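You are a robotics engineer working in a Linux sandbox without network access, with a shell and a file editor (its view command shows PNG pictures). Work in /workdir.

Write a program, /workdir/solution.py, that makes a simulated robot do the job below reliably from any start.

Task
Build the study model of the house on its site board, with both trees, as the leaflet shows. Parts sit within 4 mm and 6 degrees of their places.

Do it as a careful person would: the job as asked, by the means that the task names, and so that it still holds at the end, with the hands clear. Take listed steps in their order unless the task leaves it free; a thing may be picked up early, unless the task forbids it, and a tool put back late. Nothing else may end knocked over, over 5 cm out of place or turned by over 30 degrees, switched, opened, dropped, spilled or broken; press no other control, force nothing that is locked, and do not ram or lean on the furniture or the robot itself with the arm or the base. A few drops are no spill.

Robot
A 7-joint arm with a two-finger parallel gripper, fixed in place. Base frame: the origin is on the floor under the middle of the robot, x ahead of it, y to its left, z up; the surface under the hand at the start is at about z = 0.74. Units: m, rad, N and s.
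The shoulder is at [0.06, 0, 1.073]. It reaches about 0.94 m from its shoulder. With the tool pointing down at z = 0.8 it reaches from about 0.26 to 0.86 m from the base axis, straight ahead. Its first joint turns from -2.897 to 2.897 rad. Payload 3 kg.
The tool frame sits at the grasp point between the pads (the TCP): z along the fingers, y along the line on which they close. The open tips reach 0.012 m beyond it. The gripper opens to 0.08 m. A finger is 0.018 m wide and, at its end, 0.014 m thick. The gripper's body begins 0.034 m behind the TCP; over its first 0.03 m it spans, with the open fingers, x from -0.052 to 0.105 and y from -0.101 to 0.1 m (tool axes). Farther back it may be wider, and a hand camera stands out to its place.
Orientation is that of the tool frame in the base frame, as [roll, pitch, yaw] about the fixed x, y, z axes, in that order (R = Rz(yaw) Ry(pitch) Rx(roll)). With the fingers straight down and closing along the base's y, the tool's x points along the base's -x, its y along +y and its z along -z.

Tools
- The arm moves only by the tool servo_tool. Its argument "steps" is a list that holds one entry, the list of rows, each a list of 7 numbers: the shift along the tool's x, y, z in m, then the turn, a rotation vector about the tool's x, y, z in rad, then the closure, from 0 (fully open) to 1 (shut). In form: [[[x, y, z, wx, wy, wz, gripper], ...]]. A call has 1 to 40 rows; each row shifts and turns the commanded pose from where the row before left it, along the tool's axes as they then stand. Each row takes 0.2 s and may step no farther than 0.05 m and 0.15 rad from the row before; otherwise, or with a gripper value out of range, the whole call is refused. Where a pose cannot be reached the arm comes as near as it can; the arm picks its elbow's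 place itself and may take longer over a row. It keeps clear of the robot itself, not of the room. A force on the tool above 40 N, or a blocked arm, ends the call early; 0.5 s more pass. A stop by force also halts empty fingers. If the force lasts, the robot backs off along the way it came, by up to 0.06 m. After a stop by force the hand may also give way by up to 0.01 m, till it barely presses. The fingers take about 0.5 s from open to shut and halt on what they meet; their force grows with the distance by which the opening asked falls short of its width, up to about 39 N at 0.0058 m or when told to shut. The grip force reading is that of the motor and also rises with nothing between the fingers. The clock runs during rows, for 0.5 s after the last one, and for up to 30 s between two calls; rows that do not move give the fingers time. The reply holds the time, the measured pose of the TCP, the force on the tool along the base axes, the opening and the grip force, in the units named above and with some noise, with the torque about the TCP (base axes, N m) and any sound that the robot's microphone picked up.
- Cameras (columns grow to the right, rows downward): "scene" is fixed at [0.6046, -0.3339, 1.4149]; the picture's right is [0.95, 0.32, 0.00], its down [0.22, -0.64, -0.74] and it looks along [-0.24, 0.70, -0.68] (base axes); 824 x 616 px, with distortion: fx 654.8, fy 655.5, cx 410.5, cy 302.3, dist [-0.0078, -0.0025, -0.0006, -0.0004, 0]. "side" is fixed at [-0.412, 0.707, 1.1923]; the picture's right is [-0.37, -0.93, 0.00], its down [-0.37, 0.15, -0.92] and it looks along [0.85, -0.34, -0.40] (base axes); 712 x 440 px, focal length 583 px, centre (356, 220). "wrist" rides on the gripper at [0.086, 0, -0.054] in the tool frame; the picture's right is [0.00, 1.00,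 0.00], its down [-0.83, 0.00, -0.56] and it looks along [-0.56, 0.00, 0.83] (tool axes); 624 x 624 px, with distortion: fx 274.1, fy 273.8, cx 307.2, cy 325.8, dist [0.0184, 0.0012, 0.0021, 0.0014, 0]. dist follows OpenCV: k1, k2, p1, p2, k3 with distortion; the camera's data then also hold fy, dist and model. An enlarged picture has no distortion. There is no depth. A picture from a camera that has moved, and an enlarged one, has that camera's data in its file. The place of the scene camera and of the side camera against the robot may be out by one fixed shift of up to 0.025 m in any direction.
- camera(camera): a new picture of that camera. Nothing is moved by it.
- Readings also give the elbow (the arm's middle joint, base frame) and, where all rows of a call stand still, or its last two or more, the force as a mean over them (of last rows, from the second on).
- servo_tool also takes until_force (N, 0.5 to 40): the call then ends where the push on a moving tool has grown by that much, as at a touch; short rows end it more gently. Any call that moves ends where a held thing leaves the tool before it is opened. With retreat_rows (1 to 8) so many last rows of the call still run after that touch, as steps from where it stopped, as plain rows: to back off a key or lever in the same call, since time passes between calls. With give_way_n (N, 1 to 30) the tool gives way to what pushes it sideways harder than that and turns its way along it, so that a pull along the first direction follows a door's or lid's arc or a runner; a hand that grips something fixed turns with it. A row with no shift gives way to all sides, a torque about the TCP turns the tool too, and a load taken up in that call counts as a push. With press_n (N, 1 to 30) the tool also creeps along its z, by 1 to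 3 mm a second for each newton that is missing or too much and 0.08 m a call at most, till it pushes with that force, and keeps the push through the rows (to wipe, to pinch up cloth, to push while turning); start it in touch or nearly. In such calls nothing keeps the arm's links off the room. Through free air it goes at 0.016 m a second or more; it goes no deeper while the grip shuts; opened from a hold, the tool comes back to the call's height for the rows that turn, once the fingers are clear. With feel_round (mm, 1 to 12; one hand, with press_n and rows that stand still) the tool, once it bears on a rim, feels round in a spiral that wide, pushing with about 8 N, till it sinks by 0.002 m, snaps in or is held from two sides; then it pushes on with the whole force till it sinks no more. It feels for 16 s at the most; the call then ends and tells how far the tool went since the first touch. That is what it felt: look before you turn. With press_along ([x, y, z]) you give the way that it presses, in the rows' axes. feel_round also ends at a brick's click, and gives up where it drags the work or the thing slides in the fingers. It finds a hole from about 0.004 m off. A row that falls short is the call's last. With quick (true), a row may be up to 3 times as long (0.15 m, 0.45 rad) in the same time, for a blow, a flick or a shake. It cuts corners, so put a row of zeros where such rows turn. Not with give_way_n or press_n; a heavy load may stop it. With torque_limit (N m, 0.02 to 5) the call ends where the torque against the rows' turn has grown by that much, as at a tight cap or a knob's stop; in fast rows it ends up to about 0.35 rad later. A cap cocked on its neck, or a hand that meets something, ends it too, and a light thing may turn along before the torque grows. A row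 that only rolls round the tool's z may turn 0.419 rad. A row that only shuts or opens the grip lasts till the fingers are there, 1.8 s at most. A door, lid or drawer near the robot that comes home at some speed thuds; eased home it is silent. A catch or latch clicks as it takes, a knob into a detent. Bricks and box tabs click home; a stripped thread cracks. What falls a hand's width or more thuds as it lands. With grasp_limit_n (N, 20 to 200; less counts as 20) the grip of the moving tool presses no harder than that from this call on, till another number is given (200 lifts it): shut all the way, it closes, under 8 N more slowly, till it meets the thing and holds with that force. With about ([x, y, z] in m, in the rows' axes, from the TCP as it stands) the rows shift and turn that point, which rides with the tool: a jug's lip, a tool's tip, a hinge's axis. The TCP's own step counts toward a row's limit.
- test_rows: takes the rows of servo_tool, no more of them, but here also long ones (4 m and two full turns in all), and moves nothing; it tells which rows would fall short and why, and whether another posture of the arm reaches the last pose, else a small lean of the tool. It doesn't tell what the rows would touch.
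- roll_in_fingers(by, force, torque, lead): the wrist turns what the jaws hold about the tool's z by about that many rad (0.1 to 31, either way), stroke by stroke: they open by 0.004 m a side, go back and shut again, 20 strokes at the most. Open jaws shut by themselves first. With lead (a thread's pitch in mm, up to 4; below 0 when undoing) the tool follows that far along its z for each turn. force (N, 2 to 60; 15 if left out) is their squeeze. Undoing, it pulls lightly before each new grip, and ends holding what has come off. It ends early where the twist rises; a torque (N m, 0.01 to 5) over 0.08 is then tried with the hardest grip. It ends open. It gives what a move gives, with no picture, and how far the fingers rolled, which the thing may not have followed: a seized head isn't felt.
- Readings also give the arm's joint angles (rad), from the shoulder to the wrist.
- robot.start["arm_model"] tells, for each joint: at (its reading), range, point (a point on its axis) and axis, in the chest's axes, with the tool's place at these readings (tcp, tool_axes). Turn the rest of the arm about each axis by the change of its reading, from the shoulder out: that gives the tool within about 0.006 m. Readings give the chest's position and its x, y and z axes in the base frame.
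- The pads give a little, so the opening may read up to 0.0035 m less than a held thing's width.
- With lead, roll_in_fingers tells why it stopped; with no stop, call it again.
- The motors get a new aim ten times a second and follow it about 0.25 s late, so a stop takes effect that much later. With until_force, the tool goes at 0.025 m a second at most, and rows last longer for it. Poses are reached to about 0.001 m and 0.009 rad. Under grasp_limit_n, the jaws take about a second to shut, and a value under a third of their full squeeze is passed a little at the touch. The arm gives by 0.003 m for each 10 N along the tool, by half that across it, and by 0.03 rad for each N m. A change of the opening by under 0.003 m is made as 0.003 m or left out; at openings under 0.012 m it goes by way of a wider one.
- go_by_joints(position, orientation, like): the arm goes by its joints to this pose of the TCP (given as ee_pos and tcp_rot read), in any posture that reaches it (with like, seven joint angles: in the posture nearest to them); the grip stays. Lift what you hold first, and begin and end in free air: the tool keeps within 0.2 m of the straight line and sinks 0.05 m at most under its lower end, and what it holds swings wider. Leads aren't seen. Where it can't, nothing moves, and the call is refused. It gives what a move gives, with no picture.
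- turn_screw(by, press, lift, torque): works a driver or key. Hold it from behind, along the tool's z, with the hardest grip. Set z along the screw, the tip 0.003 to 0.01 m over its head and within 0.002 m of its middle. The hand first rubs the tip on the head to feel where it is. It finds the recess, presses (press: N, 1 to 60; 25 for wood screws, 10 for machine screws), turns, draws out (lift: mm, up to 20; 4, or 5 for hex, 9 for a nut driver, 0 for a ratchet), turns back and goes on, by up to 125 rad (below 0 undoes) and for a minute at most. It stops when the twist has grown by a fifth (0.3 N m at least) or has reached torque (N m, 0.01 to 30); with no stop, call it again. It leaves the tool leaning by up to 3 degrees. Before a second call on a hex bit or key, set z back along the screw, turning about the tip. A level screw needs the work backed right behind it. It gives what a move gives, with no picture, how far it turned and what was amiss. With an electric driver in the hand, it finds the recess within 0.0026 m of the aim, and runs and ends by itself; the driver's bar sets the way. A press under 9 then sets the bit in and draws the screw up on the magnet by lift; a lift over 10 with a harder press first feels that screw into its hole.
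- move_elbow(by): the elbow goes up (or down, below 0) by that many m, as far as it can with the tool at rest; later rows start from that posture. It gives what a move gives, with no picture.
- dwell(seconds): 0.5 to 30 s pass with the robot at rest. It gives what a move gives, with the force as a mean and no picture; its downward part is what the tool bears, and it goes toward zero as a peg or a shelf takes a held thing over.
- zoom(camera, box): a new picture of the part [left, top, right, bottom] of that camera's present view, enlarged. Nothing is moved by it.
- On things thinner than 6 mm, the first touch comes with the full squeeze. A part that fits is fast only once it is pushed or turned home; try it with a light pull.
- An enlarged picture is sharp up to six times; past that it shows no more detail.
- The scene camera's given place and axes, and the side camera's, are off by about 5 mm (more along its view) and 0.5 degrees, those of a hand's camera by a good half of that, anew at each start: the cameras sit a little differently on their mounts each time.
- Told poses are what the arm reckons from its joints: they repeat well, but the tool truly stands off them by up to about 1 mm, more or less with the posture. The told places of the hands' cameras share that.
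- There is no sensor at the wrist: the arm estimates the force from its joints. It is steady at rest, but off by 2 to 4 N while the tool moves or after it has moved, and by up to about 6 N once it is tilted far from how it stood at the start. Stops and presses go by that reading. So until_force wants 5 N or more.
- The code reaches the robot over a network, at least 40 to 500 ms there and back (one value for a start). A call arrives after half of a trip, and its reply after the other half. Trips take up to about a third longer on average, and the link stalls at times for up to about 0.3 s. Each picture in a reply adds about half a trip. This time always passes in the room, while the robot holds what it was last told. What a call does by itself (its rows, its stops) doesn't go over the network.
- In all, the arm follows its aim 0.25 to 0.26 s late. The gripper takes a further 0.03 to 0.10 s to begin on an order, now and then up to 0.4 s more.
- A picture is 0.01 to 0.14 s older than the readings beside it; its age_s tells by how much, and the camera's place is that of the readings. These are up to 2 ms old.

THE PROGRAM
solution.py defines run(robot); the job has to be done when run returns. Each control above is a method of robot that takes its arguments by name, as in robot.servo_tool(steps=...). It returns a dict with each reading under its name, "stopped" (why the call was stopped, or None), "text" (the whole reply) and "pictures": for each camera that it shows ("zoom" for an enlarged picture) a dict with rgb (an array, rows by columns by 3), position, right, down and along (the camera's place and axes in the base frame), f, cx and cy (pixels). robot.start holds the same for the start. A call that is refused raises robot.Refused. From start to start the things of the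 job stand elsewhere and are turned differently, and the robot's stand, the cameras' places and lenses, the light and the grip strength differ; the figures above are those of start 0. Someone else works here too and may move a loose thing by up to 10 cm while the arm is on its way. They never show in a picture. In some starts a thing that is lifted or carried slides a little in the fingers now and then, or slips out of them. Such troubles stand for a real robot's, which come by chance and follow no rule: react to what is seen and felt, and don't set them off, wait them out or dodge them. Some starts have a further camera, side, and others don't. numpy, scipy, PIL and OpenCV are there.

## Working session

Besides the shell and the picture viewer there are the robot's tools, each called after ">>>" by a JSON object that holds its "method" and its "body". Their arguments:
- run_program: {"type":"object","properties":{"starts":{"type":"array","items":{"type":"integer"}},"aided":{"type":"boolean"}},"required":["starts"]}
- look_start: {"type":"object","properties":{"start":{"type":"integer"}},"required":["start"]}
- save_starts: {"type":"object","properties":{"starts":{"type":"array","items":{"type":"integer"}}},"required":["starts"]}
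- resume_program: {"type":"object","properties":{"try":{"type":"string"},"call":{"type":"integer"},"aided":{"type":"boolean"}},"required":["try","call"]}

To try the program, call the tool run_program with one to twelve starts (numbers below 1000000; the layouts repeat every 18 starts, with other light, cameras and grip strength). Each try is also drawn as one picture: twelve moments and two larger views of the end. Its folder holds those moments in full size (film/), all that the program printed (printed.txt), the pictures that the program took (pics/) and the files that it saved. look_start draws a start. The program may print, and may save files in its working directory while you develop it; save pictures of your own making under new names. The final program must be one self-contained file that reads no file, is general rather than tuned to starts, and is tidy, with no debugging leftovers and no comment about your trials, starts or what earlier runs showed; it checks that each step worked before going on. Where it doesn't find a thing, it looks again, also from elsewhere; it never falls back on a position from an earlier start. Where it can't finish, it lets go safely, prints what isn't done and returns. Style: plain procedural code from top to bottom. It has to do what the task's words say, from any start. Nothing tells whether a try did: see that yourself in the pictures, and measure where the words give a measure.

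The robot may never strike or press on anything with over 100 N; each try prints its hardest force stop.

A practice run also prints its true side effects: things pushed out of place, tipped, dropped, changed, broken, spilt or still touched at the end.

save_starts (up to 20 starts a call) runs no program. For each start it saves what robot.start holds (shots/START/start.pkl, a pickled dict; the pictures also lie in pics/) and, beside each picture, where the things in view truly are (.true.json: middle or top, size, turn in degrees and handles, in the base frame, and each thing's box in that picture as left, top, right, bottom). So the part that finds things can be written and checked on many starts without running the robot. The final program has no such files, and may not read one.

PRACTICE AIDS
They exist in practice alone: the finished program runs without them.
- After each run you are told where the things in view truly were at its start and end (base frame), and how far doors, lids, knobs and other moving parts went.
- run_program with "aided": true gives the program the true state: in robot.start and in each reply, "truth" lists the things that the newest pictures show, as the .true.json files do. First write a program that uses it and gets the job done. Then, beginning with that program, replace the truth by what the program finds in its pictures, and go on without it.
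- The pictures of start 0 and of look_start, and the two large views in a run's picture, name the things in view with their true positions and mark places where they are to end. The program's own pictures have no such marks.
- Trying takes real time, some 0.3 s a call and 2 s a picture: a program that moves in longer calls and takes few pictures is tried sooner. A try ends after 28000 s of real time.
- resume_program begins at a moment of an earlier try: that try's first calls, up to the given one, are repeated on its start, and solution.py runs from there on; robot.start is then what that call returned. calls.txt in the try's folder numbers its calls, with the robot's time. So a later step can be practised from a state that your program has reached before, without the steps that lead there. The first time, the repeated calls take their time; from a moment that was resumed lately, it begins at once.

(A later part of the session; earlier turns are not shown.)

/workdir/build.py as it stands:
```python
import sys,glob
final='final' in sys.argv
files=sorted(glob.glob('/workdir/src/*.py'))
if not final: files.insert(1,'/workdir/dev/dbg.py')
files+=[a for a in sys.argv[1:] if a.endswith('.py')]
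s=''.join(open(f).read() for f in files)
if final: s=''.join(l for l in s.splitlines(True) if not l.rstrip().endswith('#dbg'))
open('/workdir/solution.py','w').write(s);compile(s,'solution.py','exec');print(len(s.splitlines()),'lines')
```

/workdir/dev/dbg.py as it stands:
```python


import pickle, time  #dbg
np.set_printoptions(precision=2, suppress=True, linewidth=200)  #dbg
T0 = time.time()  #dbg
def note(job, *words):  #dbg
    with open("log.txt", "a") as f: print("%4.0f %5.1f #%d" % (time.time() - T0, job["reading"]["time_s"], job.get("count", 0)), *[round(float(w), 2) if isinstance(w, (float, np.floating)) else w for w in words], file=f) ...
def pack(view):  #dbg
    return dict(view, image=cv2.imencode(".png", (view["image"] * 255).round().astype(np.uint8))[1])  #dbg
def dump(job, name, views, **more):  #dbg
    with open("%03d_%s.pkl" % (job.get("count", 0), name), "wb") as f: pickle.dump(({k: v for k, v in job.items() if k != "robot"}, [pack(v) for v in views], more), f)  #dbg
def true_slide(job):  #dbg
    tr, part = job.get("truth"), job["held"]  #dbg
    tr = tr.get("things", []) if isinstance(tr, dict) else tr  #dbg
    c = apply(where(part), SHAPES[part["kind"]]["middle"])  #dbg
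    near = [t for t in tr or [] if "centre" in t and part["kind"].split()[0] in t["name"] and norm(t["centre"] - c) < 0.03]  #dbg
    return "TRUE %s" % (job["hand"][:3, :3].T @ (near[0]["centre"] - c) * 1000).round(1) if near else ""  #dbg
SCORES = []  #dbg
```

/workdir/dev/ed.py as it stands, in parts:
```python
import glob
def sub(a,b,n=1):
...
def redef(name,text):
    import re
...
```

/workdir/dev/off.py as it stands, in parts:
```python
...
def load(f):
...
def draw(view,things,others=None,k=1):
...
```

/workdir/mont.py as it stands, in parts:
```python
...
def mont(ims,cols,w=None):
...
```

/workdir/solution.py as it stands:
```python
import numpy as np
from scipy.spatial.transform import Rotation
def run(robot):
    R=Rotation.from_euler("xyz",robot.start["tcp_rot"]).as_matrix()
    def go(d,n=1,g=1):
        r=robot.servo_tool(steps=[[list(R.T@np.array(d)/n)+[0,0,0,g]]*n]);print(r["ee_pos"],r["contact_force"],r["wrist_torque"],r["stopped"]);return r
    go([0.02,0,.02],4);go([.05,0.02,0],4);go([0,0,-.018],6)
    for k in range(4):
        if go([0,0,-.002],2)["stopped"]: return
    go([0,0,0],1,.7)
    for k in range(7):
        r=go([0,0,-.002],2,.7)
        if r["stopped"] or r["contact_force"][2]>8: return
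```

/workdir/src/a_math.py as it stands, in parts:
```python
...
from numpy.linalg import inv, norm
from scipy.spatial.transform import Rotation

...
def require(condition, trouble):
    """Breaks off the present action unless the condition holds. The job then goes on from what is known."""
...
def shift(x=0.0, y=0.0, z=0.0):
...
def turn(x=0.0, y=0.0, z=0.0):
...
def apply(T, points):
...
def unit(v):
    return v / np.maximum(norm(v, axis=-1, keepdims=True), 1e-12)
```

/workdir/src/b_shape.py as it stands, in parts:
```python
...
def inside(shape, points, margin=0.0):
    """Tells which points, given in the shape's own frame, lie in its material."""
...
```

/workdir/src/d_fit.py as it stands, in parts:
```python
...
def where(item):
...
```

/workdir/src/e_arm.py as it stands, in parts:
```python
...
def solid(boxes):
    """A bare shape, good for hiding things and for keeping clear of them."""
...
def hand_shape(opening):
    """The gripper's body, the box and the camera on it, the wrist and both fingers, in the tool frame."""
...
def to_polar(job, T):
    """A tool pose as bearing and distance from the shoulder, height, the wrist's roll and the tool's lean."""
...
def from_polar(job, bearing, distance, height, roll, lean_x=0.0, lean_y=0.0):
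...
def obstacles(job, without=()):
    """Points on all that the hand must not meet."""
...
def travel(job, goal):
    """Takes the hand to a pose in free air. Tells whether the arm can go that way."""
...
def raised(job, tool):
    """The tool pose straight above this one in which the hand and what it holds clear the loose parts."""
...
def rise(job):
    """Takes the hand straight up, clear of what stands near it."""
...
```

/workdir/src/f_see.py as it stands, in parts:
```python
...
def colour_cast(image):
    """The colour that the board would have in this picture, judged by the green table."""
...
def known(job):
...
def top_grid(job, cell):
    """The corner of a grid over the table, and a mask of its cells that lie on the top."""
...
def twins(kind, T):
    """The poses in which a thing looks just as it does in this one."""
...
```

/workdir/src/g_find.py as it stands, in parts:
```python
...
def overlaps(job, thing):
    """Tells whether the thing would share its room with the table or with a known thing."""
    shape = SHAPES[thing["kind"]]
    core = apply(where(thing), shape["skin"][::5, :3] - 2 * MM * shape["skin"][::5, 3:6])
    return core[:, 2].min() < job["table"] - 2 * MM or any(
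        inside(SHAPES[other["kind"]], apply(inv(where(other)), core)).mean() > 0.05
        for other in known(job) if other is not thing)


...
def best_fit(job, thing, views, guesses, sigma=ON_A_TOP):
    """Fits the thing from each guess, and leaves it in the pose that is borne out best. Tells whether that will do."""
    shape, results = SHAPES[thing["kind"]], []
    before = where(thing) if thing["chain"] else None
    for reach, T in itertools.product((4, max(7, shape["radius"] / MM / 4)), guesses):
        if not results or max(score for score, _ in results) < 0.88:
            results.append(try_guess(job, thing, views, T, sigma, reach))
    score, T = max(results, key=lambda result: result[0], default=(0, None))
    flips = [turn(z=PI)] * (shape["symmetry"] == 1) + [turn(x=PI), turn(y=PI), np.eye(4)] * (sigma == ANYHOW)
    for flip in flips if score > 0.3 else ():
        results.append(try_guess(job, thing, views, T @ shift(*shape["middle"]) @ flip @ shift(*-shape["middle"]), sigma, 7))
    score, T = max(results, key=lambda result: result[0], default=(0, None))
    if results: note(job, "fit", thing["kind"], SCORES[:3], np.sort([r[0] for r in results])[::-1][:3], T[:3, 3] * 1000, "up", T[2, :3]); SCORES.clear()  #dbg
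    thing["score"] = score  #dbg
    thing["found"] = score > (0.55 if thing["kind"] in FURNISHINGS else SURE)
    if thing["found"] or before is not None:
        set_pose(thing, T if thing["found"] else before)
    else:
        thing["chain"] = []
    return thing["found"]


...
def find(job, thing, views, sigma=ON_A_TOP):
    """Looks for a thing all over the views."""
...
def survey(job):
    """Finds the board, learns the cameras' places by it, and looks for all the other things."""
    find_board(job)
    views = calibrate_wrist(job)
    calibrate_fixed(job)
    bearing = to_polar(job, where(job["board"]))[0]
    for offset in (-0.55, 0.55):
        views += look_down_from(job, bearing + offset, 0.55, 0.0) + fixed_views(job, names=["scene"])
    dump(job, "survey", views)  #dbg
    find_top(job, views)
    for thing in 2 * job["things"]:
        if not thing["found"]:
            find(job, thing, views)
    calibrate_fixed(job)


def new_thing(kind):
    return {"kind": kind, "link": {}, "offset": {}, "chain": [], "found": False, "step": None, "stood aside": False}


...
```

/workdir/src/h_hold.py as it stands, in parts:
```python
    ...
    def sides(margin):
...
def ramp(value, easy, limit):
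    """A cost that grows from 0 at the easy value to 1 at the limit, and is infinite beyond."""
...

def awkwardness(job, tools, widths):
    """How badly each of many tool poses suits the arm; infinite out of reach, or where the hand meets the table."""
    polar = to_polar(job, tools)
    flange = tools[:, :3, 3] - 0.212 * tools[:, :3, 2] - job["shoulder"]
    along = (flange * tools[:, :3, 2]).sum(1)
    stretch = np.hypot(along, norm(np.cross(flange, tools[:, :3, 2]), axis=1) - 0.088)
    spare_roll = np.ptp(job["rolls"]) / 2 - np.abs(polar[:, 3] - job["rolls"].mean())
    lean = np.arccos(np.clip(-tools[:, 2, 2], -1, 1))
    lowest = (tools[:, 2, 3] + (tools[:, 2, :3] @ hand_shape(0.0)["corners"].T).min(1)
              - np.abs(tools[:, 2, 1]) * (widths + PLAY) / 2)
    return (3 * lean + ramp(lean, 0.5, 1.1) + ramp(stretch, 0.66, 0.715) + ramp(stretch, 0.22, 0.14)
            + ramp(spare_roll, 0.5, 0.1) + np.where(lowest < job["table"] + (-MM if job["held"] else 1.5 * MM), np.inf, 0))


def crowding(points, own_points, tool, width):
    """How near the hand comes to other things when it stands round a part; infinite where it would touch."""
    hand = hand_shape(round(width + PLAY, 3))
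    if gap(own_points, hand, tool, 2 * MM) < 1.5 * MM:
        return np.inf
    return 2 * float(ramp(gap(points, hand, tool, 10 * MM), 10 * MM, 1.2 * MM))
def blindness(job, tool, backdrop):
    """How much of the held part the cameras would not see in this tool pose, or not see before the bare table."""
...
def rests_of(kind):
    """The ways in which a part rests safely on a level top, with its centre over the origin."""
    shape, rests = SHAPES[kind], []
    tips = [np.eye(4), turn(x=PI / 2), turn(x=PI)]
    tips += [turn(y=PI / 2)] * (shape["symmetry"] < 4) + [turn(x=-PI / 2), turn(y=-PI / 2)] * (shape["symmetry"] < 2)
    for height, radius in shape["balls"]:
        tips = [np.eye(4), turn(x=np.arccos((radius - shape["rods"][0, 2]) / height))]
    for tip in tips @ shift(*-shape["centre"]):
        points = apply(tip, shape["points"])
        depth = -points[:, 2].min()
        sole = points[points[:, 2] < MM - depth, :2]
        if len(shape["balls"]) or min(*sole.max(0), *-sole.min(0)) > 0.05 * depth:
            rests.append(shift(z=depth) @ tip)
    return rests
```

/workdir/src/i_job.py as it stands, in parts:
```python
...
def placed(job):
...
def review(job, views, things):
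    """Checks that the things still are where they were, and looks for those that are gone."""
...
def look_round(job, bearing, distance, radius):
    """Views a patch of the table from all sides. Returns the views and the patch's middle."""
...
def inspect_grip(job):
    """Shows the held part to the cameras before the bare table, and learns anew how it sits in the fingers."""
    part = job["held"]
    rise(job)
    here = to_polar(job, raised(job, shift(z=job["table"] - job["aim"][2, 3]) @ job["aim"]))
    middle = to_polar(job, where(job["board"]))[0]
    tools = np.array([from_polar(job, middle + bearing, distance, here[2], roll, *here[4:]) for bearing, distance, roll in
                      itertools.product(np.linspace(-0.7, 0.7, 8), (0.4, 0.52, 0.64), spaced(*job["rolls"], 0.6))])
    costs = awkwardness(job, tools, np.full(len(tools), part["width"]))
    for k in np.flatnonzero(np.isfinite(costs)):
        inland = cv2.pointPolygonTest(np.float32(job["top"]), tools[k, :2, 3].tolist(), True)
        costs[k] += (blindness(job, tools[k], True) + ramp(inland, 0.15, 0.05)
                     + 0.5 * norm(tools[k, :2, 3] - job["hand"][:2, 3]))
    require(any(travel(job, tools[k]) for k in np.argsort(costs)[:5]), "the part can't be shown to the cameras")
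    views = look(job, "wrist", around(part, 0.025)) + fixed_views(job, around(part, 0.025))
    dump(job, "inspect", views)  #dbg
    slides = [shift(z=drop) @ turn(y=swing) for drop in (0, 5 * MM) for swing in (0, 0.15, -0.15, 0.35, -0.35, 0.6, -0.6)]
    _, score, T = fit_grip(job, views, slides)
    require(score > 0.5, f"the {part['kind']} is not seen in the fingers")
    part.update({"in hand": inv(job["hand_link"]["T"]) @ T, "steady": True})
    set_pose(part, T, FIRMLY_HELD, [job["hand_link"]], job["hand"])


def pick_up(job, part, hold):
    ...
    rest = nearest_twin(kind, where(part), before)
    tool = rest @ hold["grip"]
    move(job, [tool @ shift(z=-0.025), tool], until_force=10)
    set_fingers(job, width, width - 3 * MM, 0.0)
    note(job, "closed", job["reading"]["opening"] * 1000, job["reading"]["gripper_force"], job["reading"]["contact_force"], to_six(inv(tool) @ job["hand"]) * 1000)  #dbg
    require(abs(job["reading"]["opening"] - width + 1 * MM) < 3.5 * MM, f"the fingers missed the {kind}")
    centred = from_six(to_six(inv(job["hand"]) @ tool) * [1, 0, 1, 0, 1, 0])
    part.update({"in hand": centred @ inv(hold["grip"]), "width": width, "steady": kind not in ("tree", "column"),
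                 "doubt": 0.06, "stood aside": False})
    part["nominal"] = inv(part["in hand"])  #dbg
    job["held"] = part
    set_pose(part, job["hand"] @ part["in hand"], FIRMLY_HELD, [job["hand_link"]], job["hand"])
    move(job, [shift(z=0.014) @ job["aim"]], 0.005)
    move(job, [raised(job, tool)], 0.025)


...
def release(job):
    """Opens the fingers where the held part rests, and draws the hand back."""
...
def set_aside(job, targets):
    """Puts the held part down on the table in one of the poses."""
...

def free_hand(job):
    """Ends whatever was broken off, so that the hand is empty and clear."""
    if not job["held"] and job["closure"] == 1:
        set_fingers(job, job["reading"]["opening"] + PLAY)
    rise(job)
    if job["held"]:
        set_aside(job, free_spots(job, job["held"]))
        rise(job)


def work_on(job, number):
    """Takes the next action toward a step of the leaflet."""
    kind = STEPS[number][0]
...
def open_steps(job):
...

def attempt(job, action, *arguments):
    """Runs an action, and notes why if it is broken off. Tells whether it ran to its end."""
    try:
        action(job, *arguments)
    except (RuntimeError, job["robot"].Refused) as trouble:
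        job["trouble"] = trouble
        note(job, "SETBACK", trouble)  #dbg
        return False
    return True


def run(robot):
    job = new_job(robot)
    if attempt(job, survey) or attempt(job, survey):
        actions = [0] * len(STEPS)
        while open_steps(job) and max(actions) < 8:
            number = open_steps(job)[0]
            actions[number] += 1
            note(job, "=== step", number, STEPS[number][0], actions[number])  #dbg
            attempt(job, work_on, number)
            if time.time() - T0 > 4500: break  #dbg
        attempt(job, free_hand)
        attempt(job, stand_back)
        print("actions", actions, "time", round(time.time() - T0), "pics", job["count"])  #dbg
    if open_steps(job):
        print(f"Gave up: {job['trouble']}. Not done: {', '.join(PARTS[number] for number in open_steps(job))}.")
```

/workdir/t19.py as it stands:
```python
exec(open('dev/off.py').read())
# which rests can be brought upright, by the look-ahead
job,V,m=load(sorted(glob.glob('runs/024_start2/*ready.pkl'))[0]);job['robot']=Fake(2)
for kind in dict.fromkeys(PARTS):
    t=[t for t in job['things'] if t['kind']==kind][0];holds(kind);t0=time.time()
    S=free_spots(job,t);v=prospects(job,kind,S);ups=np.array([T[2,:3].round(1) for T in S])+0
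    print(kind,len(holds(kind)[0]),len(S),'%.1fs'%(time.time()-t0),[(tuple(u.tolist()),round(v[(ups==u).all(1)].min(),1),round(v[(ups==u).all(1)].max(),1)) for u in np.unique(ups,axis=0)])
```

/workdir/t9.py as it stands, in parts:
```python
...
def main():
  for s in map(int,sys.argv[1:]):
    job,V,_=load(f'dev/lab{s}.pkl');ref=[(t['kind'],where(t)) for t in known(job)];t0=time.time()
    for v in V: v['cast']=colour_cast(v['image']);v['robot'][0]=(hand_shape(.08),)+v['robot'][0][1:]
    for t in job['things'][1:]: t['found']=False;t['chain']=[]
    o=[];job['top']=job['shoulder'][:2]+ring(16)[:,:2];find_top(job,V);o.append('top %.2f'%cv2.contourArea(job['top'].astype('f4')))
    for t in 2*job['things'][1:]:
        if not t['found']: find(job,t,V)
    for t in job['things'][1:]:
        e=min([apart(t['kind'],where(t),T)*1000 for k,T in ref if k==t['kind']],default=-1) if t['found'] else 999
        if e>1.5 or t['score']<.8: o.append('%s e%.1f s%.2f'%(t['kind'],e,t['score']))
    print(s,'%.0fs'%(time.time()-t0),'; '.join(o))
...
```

View /tmp/o.png

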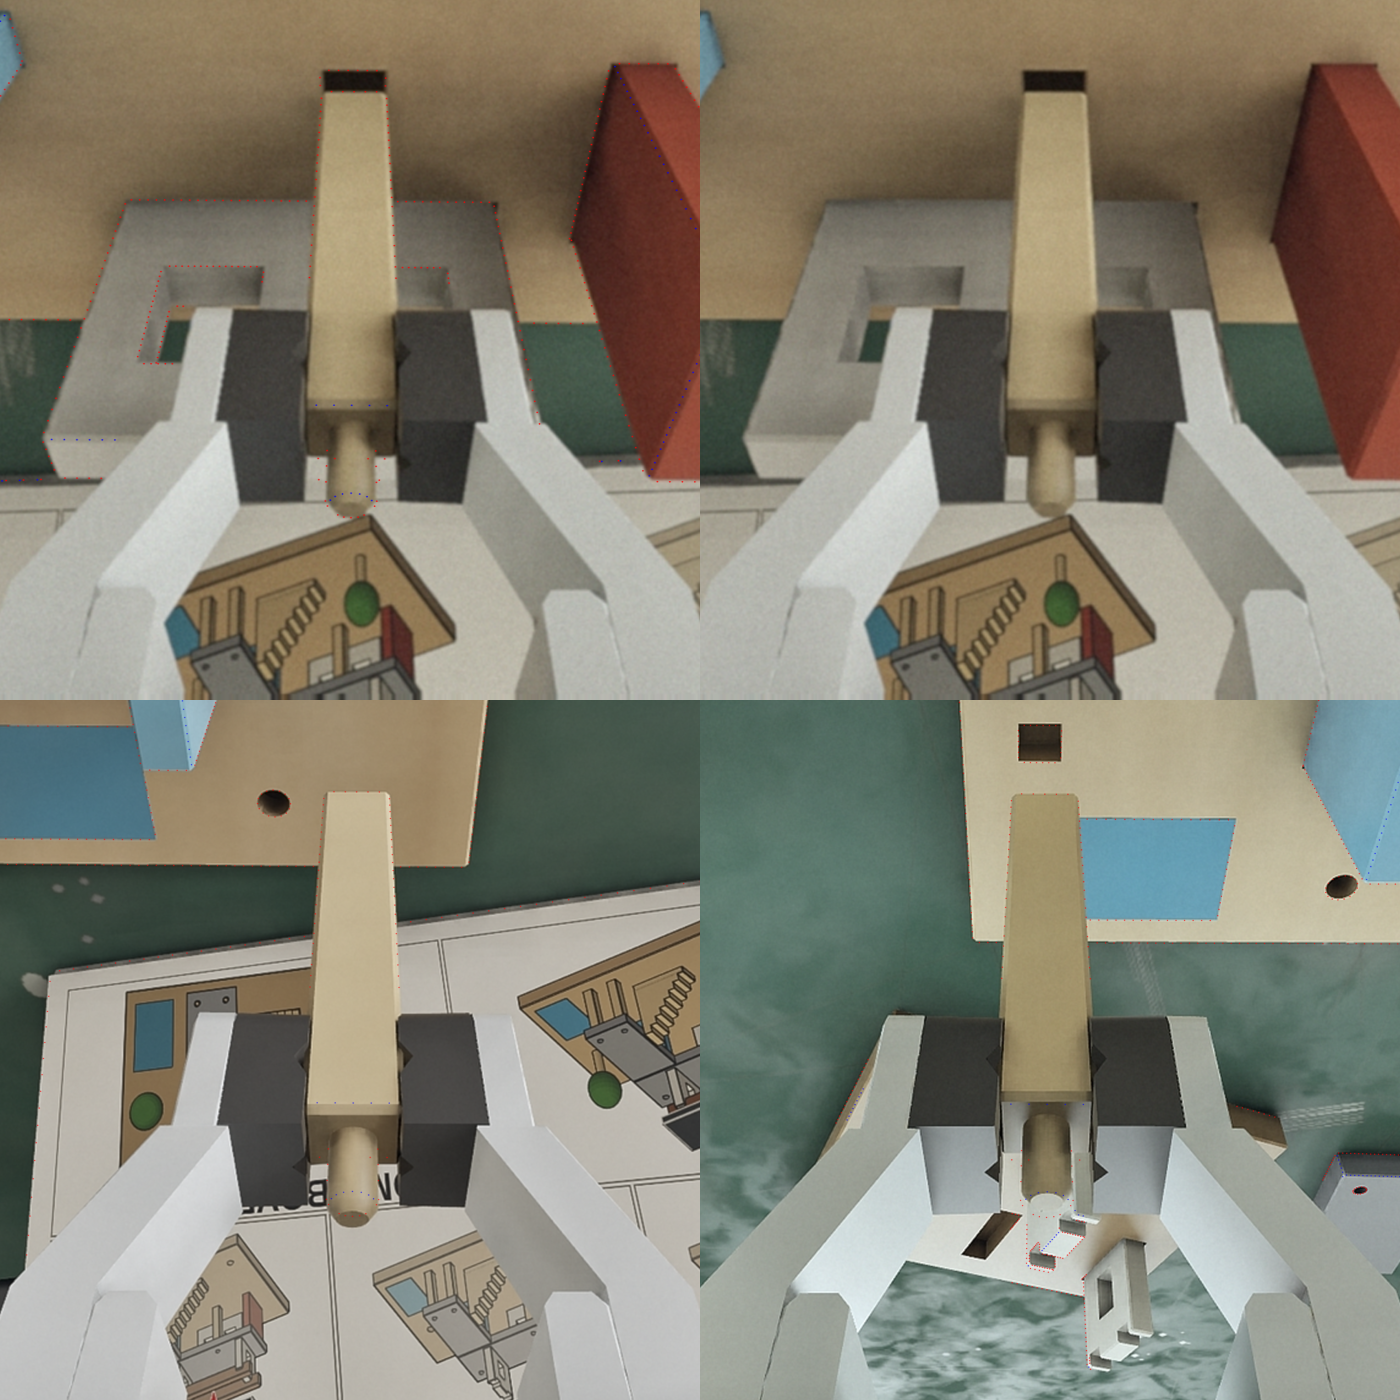

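```bash
cd /workdir; cat > /tmp/e.py <<'EOF'
exec(open('/workdir/dev/ed.py').read())
sub('from scipy.spatial.transform import Rotation','from scipy.spatial import ConvexHull\nfrom scipy.spatial.transform import Rotation')
sub('''    return v / np.maximum(norm(v, axis=-1, keepdims=True), 1e-12)
''','''    return v / np.maximum(norm(v, axis=-1, keepdims=True), 1e-12)


def inland(corners, points):
    """How far the points lie within the hull of some corners, seen from above."""
    lines = ConvexHull(corners).equations
    return -(points[..., :2] @ lines[:, :2].T + lines[:, 2]).max(-1)
''')
sub('''    return core[:, 2].min() < job["table"] - 2 * MM or any(
        inside(SHAPES[other["kind"]], apply(inv(where(other)), core)).mean() > 0.05
        for other in known(job) if other is not thing)
''','''    sunk = thing is not job["board"] and core[:, 2].min() < job["table"] - 2 * MM
    return sunk or any(inside(SHAPES[other["kind"]], apply(inv(where(other)), core)).mean() > 0.05
                       for other in known(job) if other is not thing)
''')
redef('awkwardness','''
def awkwardness(job, tools, widths):
    """How badly each of many tool poses suits the arm.

    That is infinite out of reach, where the hand meets the table, and where the wrist leans out into the room.
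    """
    polar = to_polar(job, tools)
    flange = tools[:, :3, 3] - 0.212 * tools[:, :3, 2] - job["shoulder"]
    along = (flange * tools[:, :3, 2]).sum(1)
    stretch = np.hypot(along, norm(np.cross(flange, tools[:, :3, 2]), axis=1) - 0.088)
    spare_roll = np.ptp(job["rolls"]) / 2 - np.abs(polar[:, 3] - job["rolls"].mean())
    lean = np.arccos(np.clip(-tools[:, 2, 2], -1, 1))
    room = inland(np.vstack([job["top"], job["shoulder"][:2]]), tools[:, :3, 3] - 0.3 * tools[:, :3, 2])
    lowest = (tools[:, 2, 3] + (tools[:, 2, :3] @ hand_shape(0.0)["corners"].T).min(1)
              - np.abs(tools[:, 2, 1]) * (widths + PLAY) / 2)
    return (3 * lean + ramp(lean, 0.5, 1.1) + ramp(stretch, 0.66, 0.715) + ramp(stretch, 0.22, 0.14)
            + ramp(spare_roll, 0.5, 0.1) + np.where(lean > 0.4, ramp(room, 0.05, -0.03), 0)
            + np.where(lowest < job["table"] + (-MM if job["held"] else 1.5 * MM), np.inf, 0))
''')
sub('''    costs = awkwardness(job, tools, np.full(len(tools), part["width"]))
    for k in np.flatnonzero(np.isfinite(costs)):
        inland = cv2.pointPolygonTest(np.float32(job["top"]), tools[k, :2, 3].tolist(), True)
        costs[k] += (blindness(job, tools[k], True) + ramp(inland, 0.15, 0.05)
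                     + 0.5 * norm(tools[k, :2, 3] - job["hand"][:2, 3]))
''','''    costs = awkwardness(job, tools, part["width"]) + ramp(inland(job["top"], tools[:, :3, 3]), 0.15, 0.05)
    for k in np.flatnonzero(np.isfinite(costs)):
        costs[k] += blindness(job, tools[k], True) + 0.5 * norm(tools[k, :2, 3] - job["hand"][:2, 3])
''')
redef('free_spots','''
def bare_places(job, count):
    """The middles of the widest bare stretches of the table that are in easy reach."""
    cell, chosen = 0.01, []
    corner, bare = top_grid(job, cell)
    cells = ((obstacles(job, [job["held"]])[:, :2] - corner) / cell).astype(int)
    bare[tuple(cells[np.all((cells >= 0) & (cells < bare.shape), axis=1)].T)] = 0
    places = np.argwhere(bare) * cell + corner
    room = cv2.distanceTransform(bare, cv2.DIST_L2, 5)[bare > 0] * cell
    strain = np.maximum(np.abs(norm(places - job["shoulder"][:2], axis=1) - 0.5) - 0.15, 0)
    worth = np.minimum(room, 0.13) - 0.3 * strain
    for _ in range(count):
        chosen.append(shift(*places[worth.argmax()], job["table"]))
        worth[norm(places - chosen[-1][:2, 3], axis=1) < 0.1] = -1
    return chosen


def free_spots(job, part):
    """Poses on the table in which the part can be set aside."""
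    points, bounds = obstacles(job, [part]), solid(SHAPES[part["kind"]]["bounds"])
    spots = [place @ turn(z=k * PI / 4) @ rest
             for place, k, rest in itertools.product(bare_places(job, 4), range(8), rests_of(part["kind"]))]
    return [T for T in spots if inland(job["top"], apply(T, bounds["corners"])).min() > 0 and gap(points, bounds, T) > 0.02]
''')
sub('''    tips = [np.eye(4), turn(x=PI / 2), turn(x=PI)]
    tips += [turn(y=PI / 2)] * (shape["symmetry"] < 4) + [turn(x=-PI / 2), turn(y=-PI / 2)] * (shape["symmetry"] < 2)
    for height, radius in shape["balls"]:
        tips = [np.eye(4), turn(x=np.arccos((radius - shape["rods"][0, 2]) / height))]
''','''    tips = [turn(x=k * PI / 2) for k in range(4)] + [turn(y=PI / 2), turn(y=-PI / 2)]
    for height, radius in shape["balls"]:
        tips = [np.eye(4)] + twins(kind, turn(x=np.arccos((radius - shape["rods"][0, 2]) / height)))[::3]
''')
sub('"doubt": 0.06','"doubt": 0.1')
sub('''def free_hand(job):''','''def put_down_by_touch(job):
    """Lays the held part on a bare stretch of the table, however it may sit in the fingers."""
    bearing, distance = to_polar(job, bare_places(job, 1)[0])[:2]
    low = from_polar(job, bearing, distance, job["table"] + 0.014, to_polar(job, job["hand"])[3])
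    require(travel(job, shift(z=0.03) @ raised(job, low)), "the part can't be put down")
    attempt(job, move, [low], until_force=7)
    if job["held"]:
        release(job)


def free_hand(job):''')
sub('''    if job["held"]:
        set_aside(job, free_spots(job, job["held"]))
        rise(job)
''','''    if job["held"]:
        attempt(job, set_aside, free_spots(job, job["held"]))
        rise(job)
    if job["held"]:
        put_down_by_touch(job)
        rise(job)
''')
sub('def attempt(job, action, *arguments):','def attempt(job, action, *arguments, **options):')
sub('        action(job, *arguments)\n','        action(job, *arguments, **options)\n')
EOF
python3 /tmp/e.py; python3 build.py; time python3 t19.py; cat dev/run_drop.py; cat t17.py
```

```text
1867 lines
blue wall 21766 192 2.2s [((-1.0, 0.0, 0.0), np.float64(8.2), np.float64(11.8)), ((0.0, -1.0, 0.0), np.float64(9.8), np.float64(14.6)), ((0.0, 0.0, -1.0), np.float64(16.4), np.float64(17.7)), ((0.0, 0.0, 1.0), np.float64(0.0), np.float64(0.0)), ((0.0, 1.0, 0.0), np.float64(9.8), np.float64(14.6)), ((1.0, 0.0, 0.0), np.float64(8.2), np.float64(11.9))]
red wall 21766 192 2.3s [((-1.0, 0.0, 0.0), np.float64(8.2), np.float64(11.8)), ((0.0, -1.0, 0.0), np.float64(9.8), np.float64(14.6)), ((0.0, 0.0, -1.0), np.float64(16.4), np.float64(17.7)), ((0.0, 0.0, 1.0), np.float64(0.0), np.float64(0.0)), ((0.0, 1.0, 0.0), np.float64(9.8), np.float64(14.6)), ((1.0, 0.0, 0.0), np.float64(8.2), np.float64(11.9))]
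window wall 14656 192 1.6s [((-1.0, 0.0, 0.0), np.float64(8.5), np.float64(12.1)), ((0.0, -1.0, 0.0), np.float64(18.7), np.float64(99.0)), ((0.0, 0.0, -1.0), np.float64(17.0), np.float64(18.0)), ((0.0, 0.0, 1.0), np.float64(0.0), np.float64(0.0)), ((0.0, 1.0, 0.0), np.float64(18.7), np.float64(99.0)), ((1.0, 0.0, 0.0), np.float64(8.5), np.float64(12.2))]
column 13268 192 1.5s [((-1.0, 0.0, 0.0), np.float64(9.1), np.float64(99.0)), ((0.0, -1.0, 0.0), np.float64(9.1), np.float64(99.0)), ((0.0, 0.0, -1.0), np.float64(17.9), np.float64(17.9)), ((0.0, 0.0, 1.0), np.float64(0.0), np.float64(0.0)), ((0.0, 1.0, 0.0), np.float64(9.1), np.float64(99.0)), ((1.0, 0.0, 0.0), np.float64(9.1), np.float64(99.0))]
staircase 10762 128 0.8s [((-1.0, 0.0, 0.0), np.float64(7.6), np.float64(11.1)), ((0.0, -1.0, 0.0), np.float64(12.6), np.float64(19.0)), ((0.0, 0.0, 1.0), np.float64(0.0), np.float64(0.0)), ((0.0, 1.0, 0.0), np.float64(12.6), np.float64(18.0))]
long slab 20902 164 1.9s [((-1.0, 0.0, 0.0), np.float64(9.3), np.float64(13.9)), ((0.0, -1.0, 0.0), np.float64(17.6), np.float64(18.7)), ((0.0, 0.0, -1.0), np.float64(18.4), np.float64(25.5)), ((0.0, 0.0, 1.0), np.float64(0.0), np.float64(0.0)), ((0.0, 1.0, 0.0), np.float64(17.6), np.float64(18.7)), ((1.0, 0.0, 0.0), np.float64(9.2), np.float64(13.7))]
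terrace slab 22098 192 2.6s [((-1.0, 0.0, 0.0), np.float64(18.2), np.float64(19.2)), ((0.0, -1.0, 0.0), np.float64(9.7), np.float64(13.3)), ((0.0, 0.0, -1.0), np.float64(19.2), np.float64(99.0)), ((0.0, 0.0, 1.0), np.float64(0.0), np.float64(0.0)), ((0.0, 1.0, 0.0), np.float64(9.7), np.float64(13.2)), ((1.0, 0.0, 0.0), np.float64(18.2), np.float64(19.2))]
notched wall 24660 192 2.8s [((-1.0, 0.0, 0.0), np.float64(7.9), np.float64(12.0)), ((0.0, -1.0, 0.0), np.float64(10.0), np.float64(15.2)), ((0.0, 0.0, -1.0), np.float64(16.0), np.float64(17.3)), ((0.0, 0.0, 1.0), np.float64(0.0), np.float64(0.0)), ((0.0, 1.0, 0.0), np.float64(10.0), np.float64(15.2)), ((1.0, 0.0, 0.0), np.float64(7.9), np.float64(12.0))]
beam 18596 176 1.8s [((-1.0, 0.0, 0.0), np.float64(8.6), np.float64(13.3)), ((0.0, -1.0, 0.0), np.float64(18.6), np.float64(99.0)), ((0.0, 0.0, -1.0), np.float64(17.2), np.float64(23.2)), ((0.0, 0.0, 1.0), np.float64(0.0), np.float64(0.0)), ((0.0, 1.0, 0.0), np.float64(18.6), np.float64(99.0)), ((1.0, 0.0, 0.0), np.float64(8.6), np.float64(13.3))]
roof 19762 96 1.1s [((0.0, -1.0, 0.0), np.float64(10.5), np.float64(13.9)), ((0.0, 0.0, -1.0), np.float64(99.0), np.float64(99.0)), ((0.0, 0.0, 1.0), np.float64(0.0), np.float64(0.0)), ((0.0, 1.0, 0.0), np.float64(10.5), np.float64(13.9))]
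tree 2304 288 0.5s [((-1.0, 0.0, 0.2), np.float64(6.2), np.float64(10.2)), ((-0.7, -0.7, 0.2), np.float64(6.2), np.float64(10.2)), ((-0.7, 0.7, 0.2), np.float64(6.2), np.float64(10.2)), ((0.0, -1.0, 0.2), np.float64(6.2), np.float64(10.2)), ((0.0, 0.0, 1.0), np.float64(0.0), np.float64(0.0)), ((0.0, 1.0, 0.2), np.float64(6.2), np.float64(10.2)), ((0.7, -0.7, 0.2), np.float64(6.2), np.float64(10.2)), ((0.7, 0.7, 0.2), np.float64(6.2), np.float64(10.2)), ((1.0, 0.0, 0.2), np.float64(6.2), np.float64(10.2))]

DROPPED = set()
_move = move
RNG = np.random.default_rng(int(time.time()))
def move(job, poses, stride=0.048, free_air=True, **options):
    part = job["held"]
    if part and free_air and id(part) not in DROPPED and stride > 0.011 and not options:
        rows = rows_through(job, poses, stride)
        if RNG.random() < 0.3 or stride == 0.015:
            DROPPED.add(id(part))
            rows = rows[:RNG.integers(1, min(len(rows), 38) + 1)]
            job["closure"] = max(0, 1 - (part["width"] + 0.003) / WIDEST)
            rows.append([0.0] * 6 + [job["closure"]])
            reply = job["robot"].servo_tool(steps=[rows])
            note(job, "FORCED DROP", part["kind"], np.array(reply["ee_pos"]) * 1000)
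            take_reading(job, dict(reply, opening=0.0, stopped="dropped"))
    _move(job, poses, stride, free_air, **options)
_look_for = look_for
def look_for(job, thing):
    try:
        _look_for(job, thing)
    finally:
        c = apply(where(thing), SHAPES[thing["kind"]]["middle"])
        note(job, "LOCATED", thing["kind"], thing["found"], c * 1000, "tilt", np.degrees(np.arccos(np.clip(where(thing)[2, 2], -1, 1))), "TRUE", [(t["centre"], t["tilt"]) for t in job.get("truth") or [] if thing["kind"].split()[0] in t["name"] and norm(t["centre"] - c) < 0.08])
SKIP = set()
_open = open_steps
def open_steps(job):
    out = []
    for n in _open(job):
        if set(STEPS[n][5]) & SKIP: SKIP.add(n)
        if n not in SKIP: out.append(n)
    return out
def run(robot):
    job = new_job(robot)
    survey(job)
    actions = [0] * len(STEPS)
    while open_steps(job) and time.time() - T0 < LIMIT:
        number = open_steps(job)[0]
        actions[number] += 1
        note(job, "=== step", number, STEPS[number][0], actions[number])
        ok = attempt(job, work_on, number)
        if not ok and (actions[number] >= 6 or "not found" in str(job["trouble"]) or "no hold" in str(job["trouble"])):
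            SKIP.add(number); dump(job, "skip", [], number=number)
            print("skip", number, job["trouble"])
            for t in list(job["things"]):
                if t["kind"] == PARTS[number] and t["step"] is None and not t["found"]: job["things"] = [x for x in job["things"] if x is not t]
    attempt(job, free_hand); attempt(job, stand_back)
    print("actions", actions, "time", round(time.time() - T0), "pics", job["count"])
LIMIT = 2400
exec(open('dev/off.py').read())
ims=[]
for a in sys.argv[1:]:
  for f in sorted(glob.glob(f'runs/{a}*lost.pkl')):
    job,V,m=load(f);kind=m['kind'];t=[t for t in job['things'] if t['kind']==kind and not t['found']][0];t0=time.time();print(f)
    middle=m.get('middle',np.array([.25,.404,.77]));G=search_freely(job,kind,V,middle,m.get('radius',.11));t1=time.time()
    best_fit(job,t,V,m.get('guesses',[])+G,ANYHOW);print('    %.0f+%.0fs'%(t1-t0,time.time()-t1),'centre',apply(where(t),SHAPES[kind]['middle'])*1000,[(x['centre'],x['tilt']) for x in job.get('truth') or [] if kind.split()[0] in x['name'] and norm(x['centre'][:2]-middle[:2])<.12])
    for v in V[1:4:2]:
        e=evidence(v,*backdrop(dict(job,things=[x for x in job['things'] if x is not t]),v),int(SHAPES[kind]['skin'][0,6]))
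        p=project(v,middle+m.get('radius',.11)*ring(8))[0];c=tuple((p.min(0)+p.max(0))/2);r=int(np.ptp(p,axis=0).max())
        ims+=[cv2.getRectSubPix(x,(r,r),c) for x in (draw(v,[t] if t['chain'] else [],known(job)+[t]),(np.dstack([e[...,0],e[...,0],e[...,1]*.5+e[...,0]*.5])*255).astype('u1'))]
for i,im in enumerate(ims): cv2.imwrite(f'/tmp/v{i}.png',im)
os.system('python3 mont.py /tmp/o.png 4 370 '+' '.join(f'/tmp/v{i}.png' for i in range(len(ims))))
real	0m24.351s
user	0m41.645s
sys	0m0.484s
```

```bash
cd /workdir; cat > /tmp/e.py <<'EOF'
exec(open('/workdir/dev/ed.py').read())
sub('''def attempt(job, action''','''def look_over(job):
    """Looks at the finished house from all sides. A part that is out of place opens its step again."""
    free_hand(job)
    views, _ = look_round(job, *to_polar(job, where(job["board"]))[:2], 0.2)
    review(job, views, [job["board"]] + placed(job))


def attempt(job, action''')
sub('''max(actions) < 8:''','''max(actions) < 12:''')
sub('''            attempt(job, work_on, number)
''','''            attempt(job, work_on, number)
            if not open_steps(job):
                attempt(job, look_over)
''')
EOF
python3 /tmp/e.py; python3 build.py; time python3 t9.py 1 0; cat > /tmp/a.py <<'EOF'
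exec(open('dev/off.py').read())
job,V,_=load('dev/lab1.pkl')
for i,v in enumerate(V):
    print(v['name'],colour_cast(v['image']))
    cv2.imwrite(f'/tmp/v{i}.png',draw(v,[]))
os.system('python3 mont.py /tmp/o.png 3 500 '+' '.join(f'/tmp/v{i}.png' for i in (0,1,2,4,5,6)))
EOF
python3 /tmp/a.py
```

```text
1876 lines
1 49s top 1.87; leaflet e-1.0 s0.71; column rack e0.1 s0.76; blue wall e147.7 s0.96; window wall e999.0 s0.49; column e3.0 s0.77; column e0.9 s0.77; column e0.8 s0.73; column e0.9 s0.73; staircase e13.5 s0.66; long slab e12.3 s0.82; notched wall e2.4 s0.94; beam e0.2 s0.80; roof e13.2 s0.75; tree e-1.0 s0.74
0 36s top 0.80; leaflet e-1.0 s0.72; column rack e0.2 s0.79; red wall e0.2 s0.77; notched wall e7.7 s0.67; tree e2.2 s0.99
wrist [ 0.13 -0.22  0.32]
wrist [ 0.13 -0.22  0.34]
wrist [ 0.13 -0.22  0.33]
wrist [ 0.12 -0.22  0.35]
wrist [ 0.14 -0.22  0.26]
scene [ 0.14 -0.25 -0.43]
wrist [ 0.12 -0.22  0.31]
scene [ 0.13 -0.25 -0.4 ]
real	1m25.585s
user	1m36.029s
sys	0m2.235s
```

View /tmp/o.png

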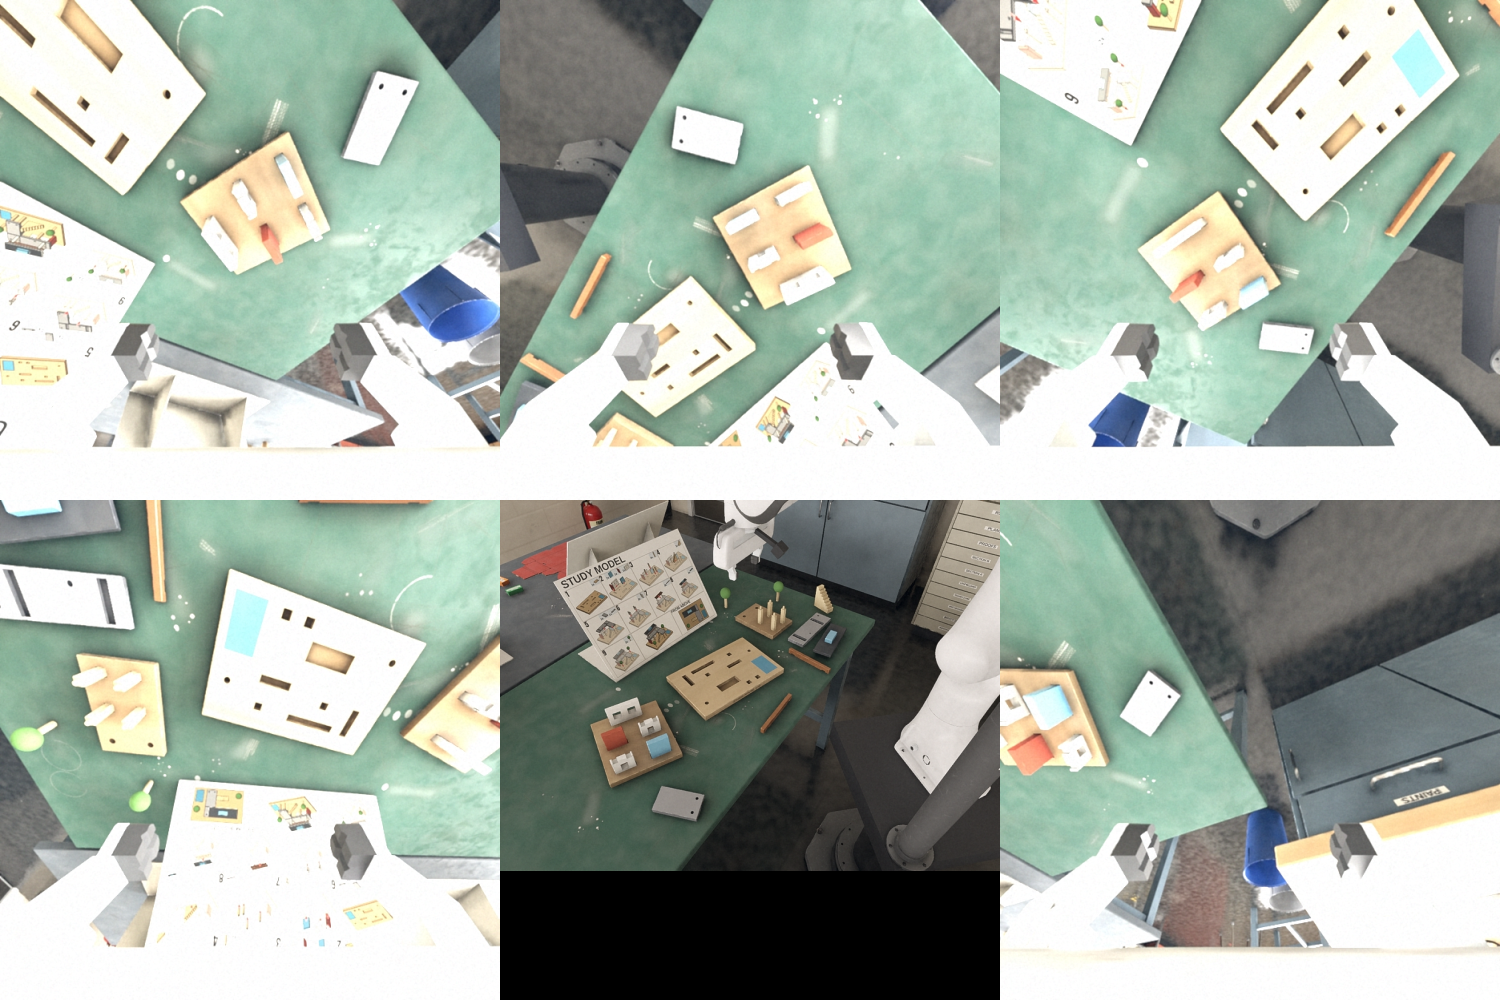

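>>> {"method": "save_starts", "body": {"starts": [56,57,58,59,60,61,62,63,64,65,66,67,68,69,70,71,72,73,74,75]}}

```text
shots/56: start.pkl, pics/000_scene.true.json, pics/000_wrist.true.json, pics/000_side.true.json
shots/57: start.pkl, pics/000_scene.true.json, pics/000_wrist.true.json, pics/000_side.true.json
shots/58: start.pkl, pics/000_scene.true.json, pics/000_wrist.true.json, pics/000_side.true.json
shots/59: start.pkl, pics/000_scene.true.json, pics/000_wrist.true.json, pics/000_side.true.json
shots/60: start.pkl, pics/000_scene.true.json, pics/000_wrist.true.json, pics/000_side.true.json
shots/61: start.pkl, pics/000_scene.true.json, pics/000_wrist.true.json, pics/000_side.true.json
shots/62: start.pkl, pics/000_scene.true.json, pics/000_wrist.true.json, pics/000_side.true.json
shots/63: start.pkl, pics/000_scene.true.json, pics/000_wrist.true.json, pics/000_side.true.json
shots/64: start.pkl, pics/000_scene.true.json, pics/000_wrist.true.json, pics/000_side.true.json
shots/65: start.pkl, pics/000_scene.true.json, pics/000_wrist.true.json, pics/000_side.true.json
shots/66: start.pkl, pics/000_scene.true.json, pics/000_wrist.true.json, pics/000_side.true.json
shots/67: start.pkl, pics/000_scene.true.json, pics/000_wrist.true.json, pics/000_side.true.json
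shots/68: start.pkl, pics/000_scene.true.json, pics/000_wrist.true.json, pics/000_side.true.json
shots/69: start.pkl, pics/000_scene.true.json, pics/000_wrist.true.json, pics/000_side.true.json
shots/70: start.pkl, pics/000_scene.true.json, pics/000_wrist.true.json, pics/000_side.true.json
shots/71: start.pkl, pics/000_scene.true.json, pics/000_wrist.true.json, pics/000_side.true.json
shots/72: start.pkl, pics/000_scene.true.json, pics/000_wrist.true.json, pics/000_side.true.json
shots/73: start.pkl, pics/000_scene.true.json, pics/000_wrist.true.json, pics/000_side.true.json
shots/74: start.pkl, pics/000_scene.true.json, pics/000_wrist.true.json, pics/000_side.true.json
shots/75: start.pkl, pics/000_scene.true.json, pics/000_wrist.true.json, pics/000_side.true.json
```

```bash
cd /workdir; cat > t23.py <<'EOF'
exec(open('dev/off.py').read())
R={}
for s in sorted(int(x) for x in os.listdir('shots')):
    st=pickle.load(open(f'shots/{s}/start.pkl','rb'))
    for n,p in st['pictures'].items():
        im=p['rgb'].astype('f4')/255;c=colour_cast(im)
        g=im[...,1];noise=np.median(np.abs(g-cv2.GaussianBlur(g,(0,0),1.5)))*255
        R.setdefault(n,[]).append((s,*c,noise))
for n,r in R.items():
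    r=np.array(r);print(n,len(r))
    for k,nm in enumerate(['r/g','b/g','bright','noise'],1):
        o=r[np.argsort(r[:,k])];print('  ',nm,'med %.2f'%np.median(r[:,k]),' '.join('%d:%.2f'%(x[0],x[k]) for x in [*o[:4],*o[-6:]]))
EOF
python3 t23.py
```

```text
scene 58
   r/g med 0.14 32:0.05 22:0.06 15:0.06 63:0.08 19:0.17 72:0.17 16:0.17 55:0.18 30:0.18 4:0.18
   b/g med -0.24 59:-0.28 72:-0.28 16:-0.27 18:-0.27 9:-0.19 63:-0.19 69:-0.18 15:-0.18 22:-0.18 32:-0.18
   bright med -0.43 35:-0.71 7:-0.58 9:-0.56 69:-0.54 73:-0.29 15:-0.29 10:-0.26 16:-0.22 5:-0.17 17:-0.17
   noise med 1.26 62:0.70 63:0.76 12:0.81 73:0.85 15:1.86 31:1.87 10:2.00 22:2.01 74:2.09 55:2.17
wrist 58
   r/g med 0.14 68:0.06 61:0.08 15:0.08 30:0.10 5:0.17 28:0.17 12:0.17 18:0.18 29:0.19 25:0.20
   b/g med -0.24 29:-0.28 72:-0.27 19:-0.27 6:-0.27 15:-0.21 31:-0.21 14:-0.21 30:-0.21 59:-0.21 68:-0.18
   bright med -0.47 24:-0.72 0:-0.67 8:-0.64 61:-0.62 69:-0.33 15:-0.33 56:-0.30 31:-0.29 65:-0.29 1:0.24
   noise med 1.01 10:0.60 33:0.63 22:0.64 73:0.65 32:1.63 62:1.67 8:1.72 65:1.77 19:1.92 5:1.98
side 58
   r/g med 0.13 23:0.05 0:0.06 3:0.06 25:0.07 26:0.18 29:0.18 8:0.18 31:0.19 60:0.19 11:0.20
   b/g med -0.24 11:-0.29 8:-0.29 60:-0.29 62:-0.28 68:-0.20 3:-0.19 33:-0.19 0:-0.19 25:-0.19 4:-0.18
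   bright med -0.45 11:-0.69 4:-0.69 31:-0.68 67:-0.60 7:-0.31 22:-0.31 68:-0.30 69:-0.29 66:-0.27 25:-0.19
   noise med 1.80 70:0.97 60:1.03 66:1.04 57:1.07 29:2.31 28:2.32 58:2.39 13:2.39 16:2.56 73:2.69
```

```bash
cd /workdir; cat > /tmp/e.py <<'EOF'
exec(open('/workdir/dev/ed.py').read())
sub('''    for thing in 2 * job["things"]:
        if not thing["found"]:
            find(job, thing, views)
''','''    for thing in 2 * job["things"][1:]:
        if thing["score"] < 0.8:
            thing["found"] = False
            find(job, thing, views)
''')
sub('''    thing["score"] = score  #dbg
    thing["found"] = score > (0.55 if thing["kind"] in FURNISHINGS else SURE)
''','''    thing.update(score=score, found=score > (0.55 if thing["kind"] in FURNISHINGS else SURE))
''')
sub('''    return {"kind": kind, "link": {}, "offset": {}, "chain": [], "found": False, "step": None, "stood aside": False}''',
'''    return {"kind": kind, "link": {}, "offset": {}, "chain": [], "found": False, "score": 0.0, "step": None,
            "stood aside": False}''')
EOF
python3 /tmp/e.py; python3 - <<'EOF'
s=open('/workdir/t9.py').read()
s=s.replace("t['found']=False;t['chain']=[]","t['found']=False;t['chain']=[];t['score']=0").replace("if not t['found']: find(job,t,V)","if t['score']<.8: t['found']=False;find(job,t,V)")
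open('/workdir/t9.py','w').write(s)
EOF
(OMP_NUM_THREADS=1 python3 t9.py 0 2 4 & OMP_NUM_THREADS=1 python3 t9.py 5 10 17; wait); python3 build.py
```

```text
5 25s top 0.81; leaflet e-1.0 s0.72; tree e1.9 s0.96
10 32s top 0.82; leaflet e-1.0 s0.76
17 22s top 0.81
0 49s top 0.80; leaflet e-1.0 s0.72; tree e2.2 s0.99
2 30s top 0.82; leaflet e-1.0 s0.72
4 43s top 0.76; leaflet e-1.0 s0.76; tree e1.7 s0.99
1877 lines
```

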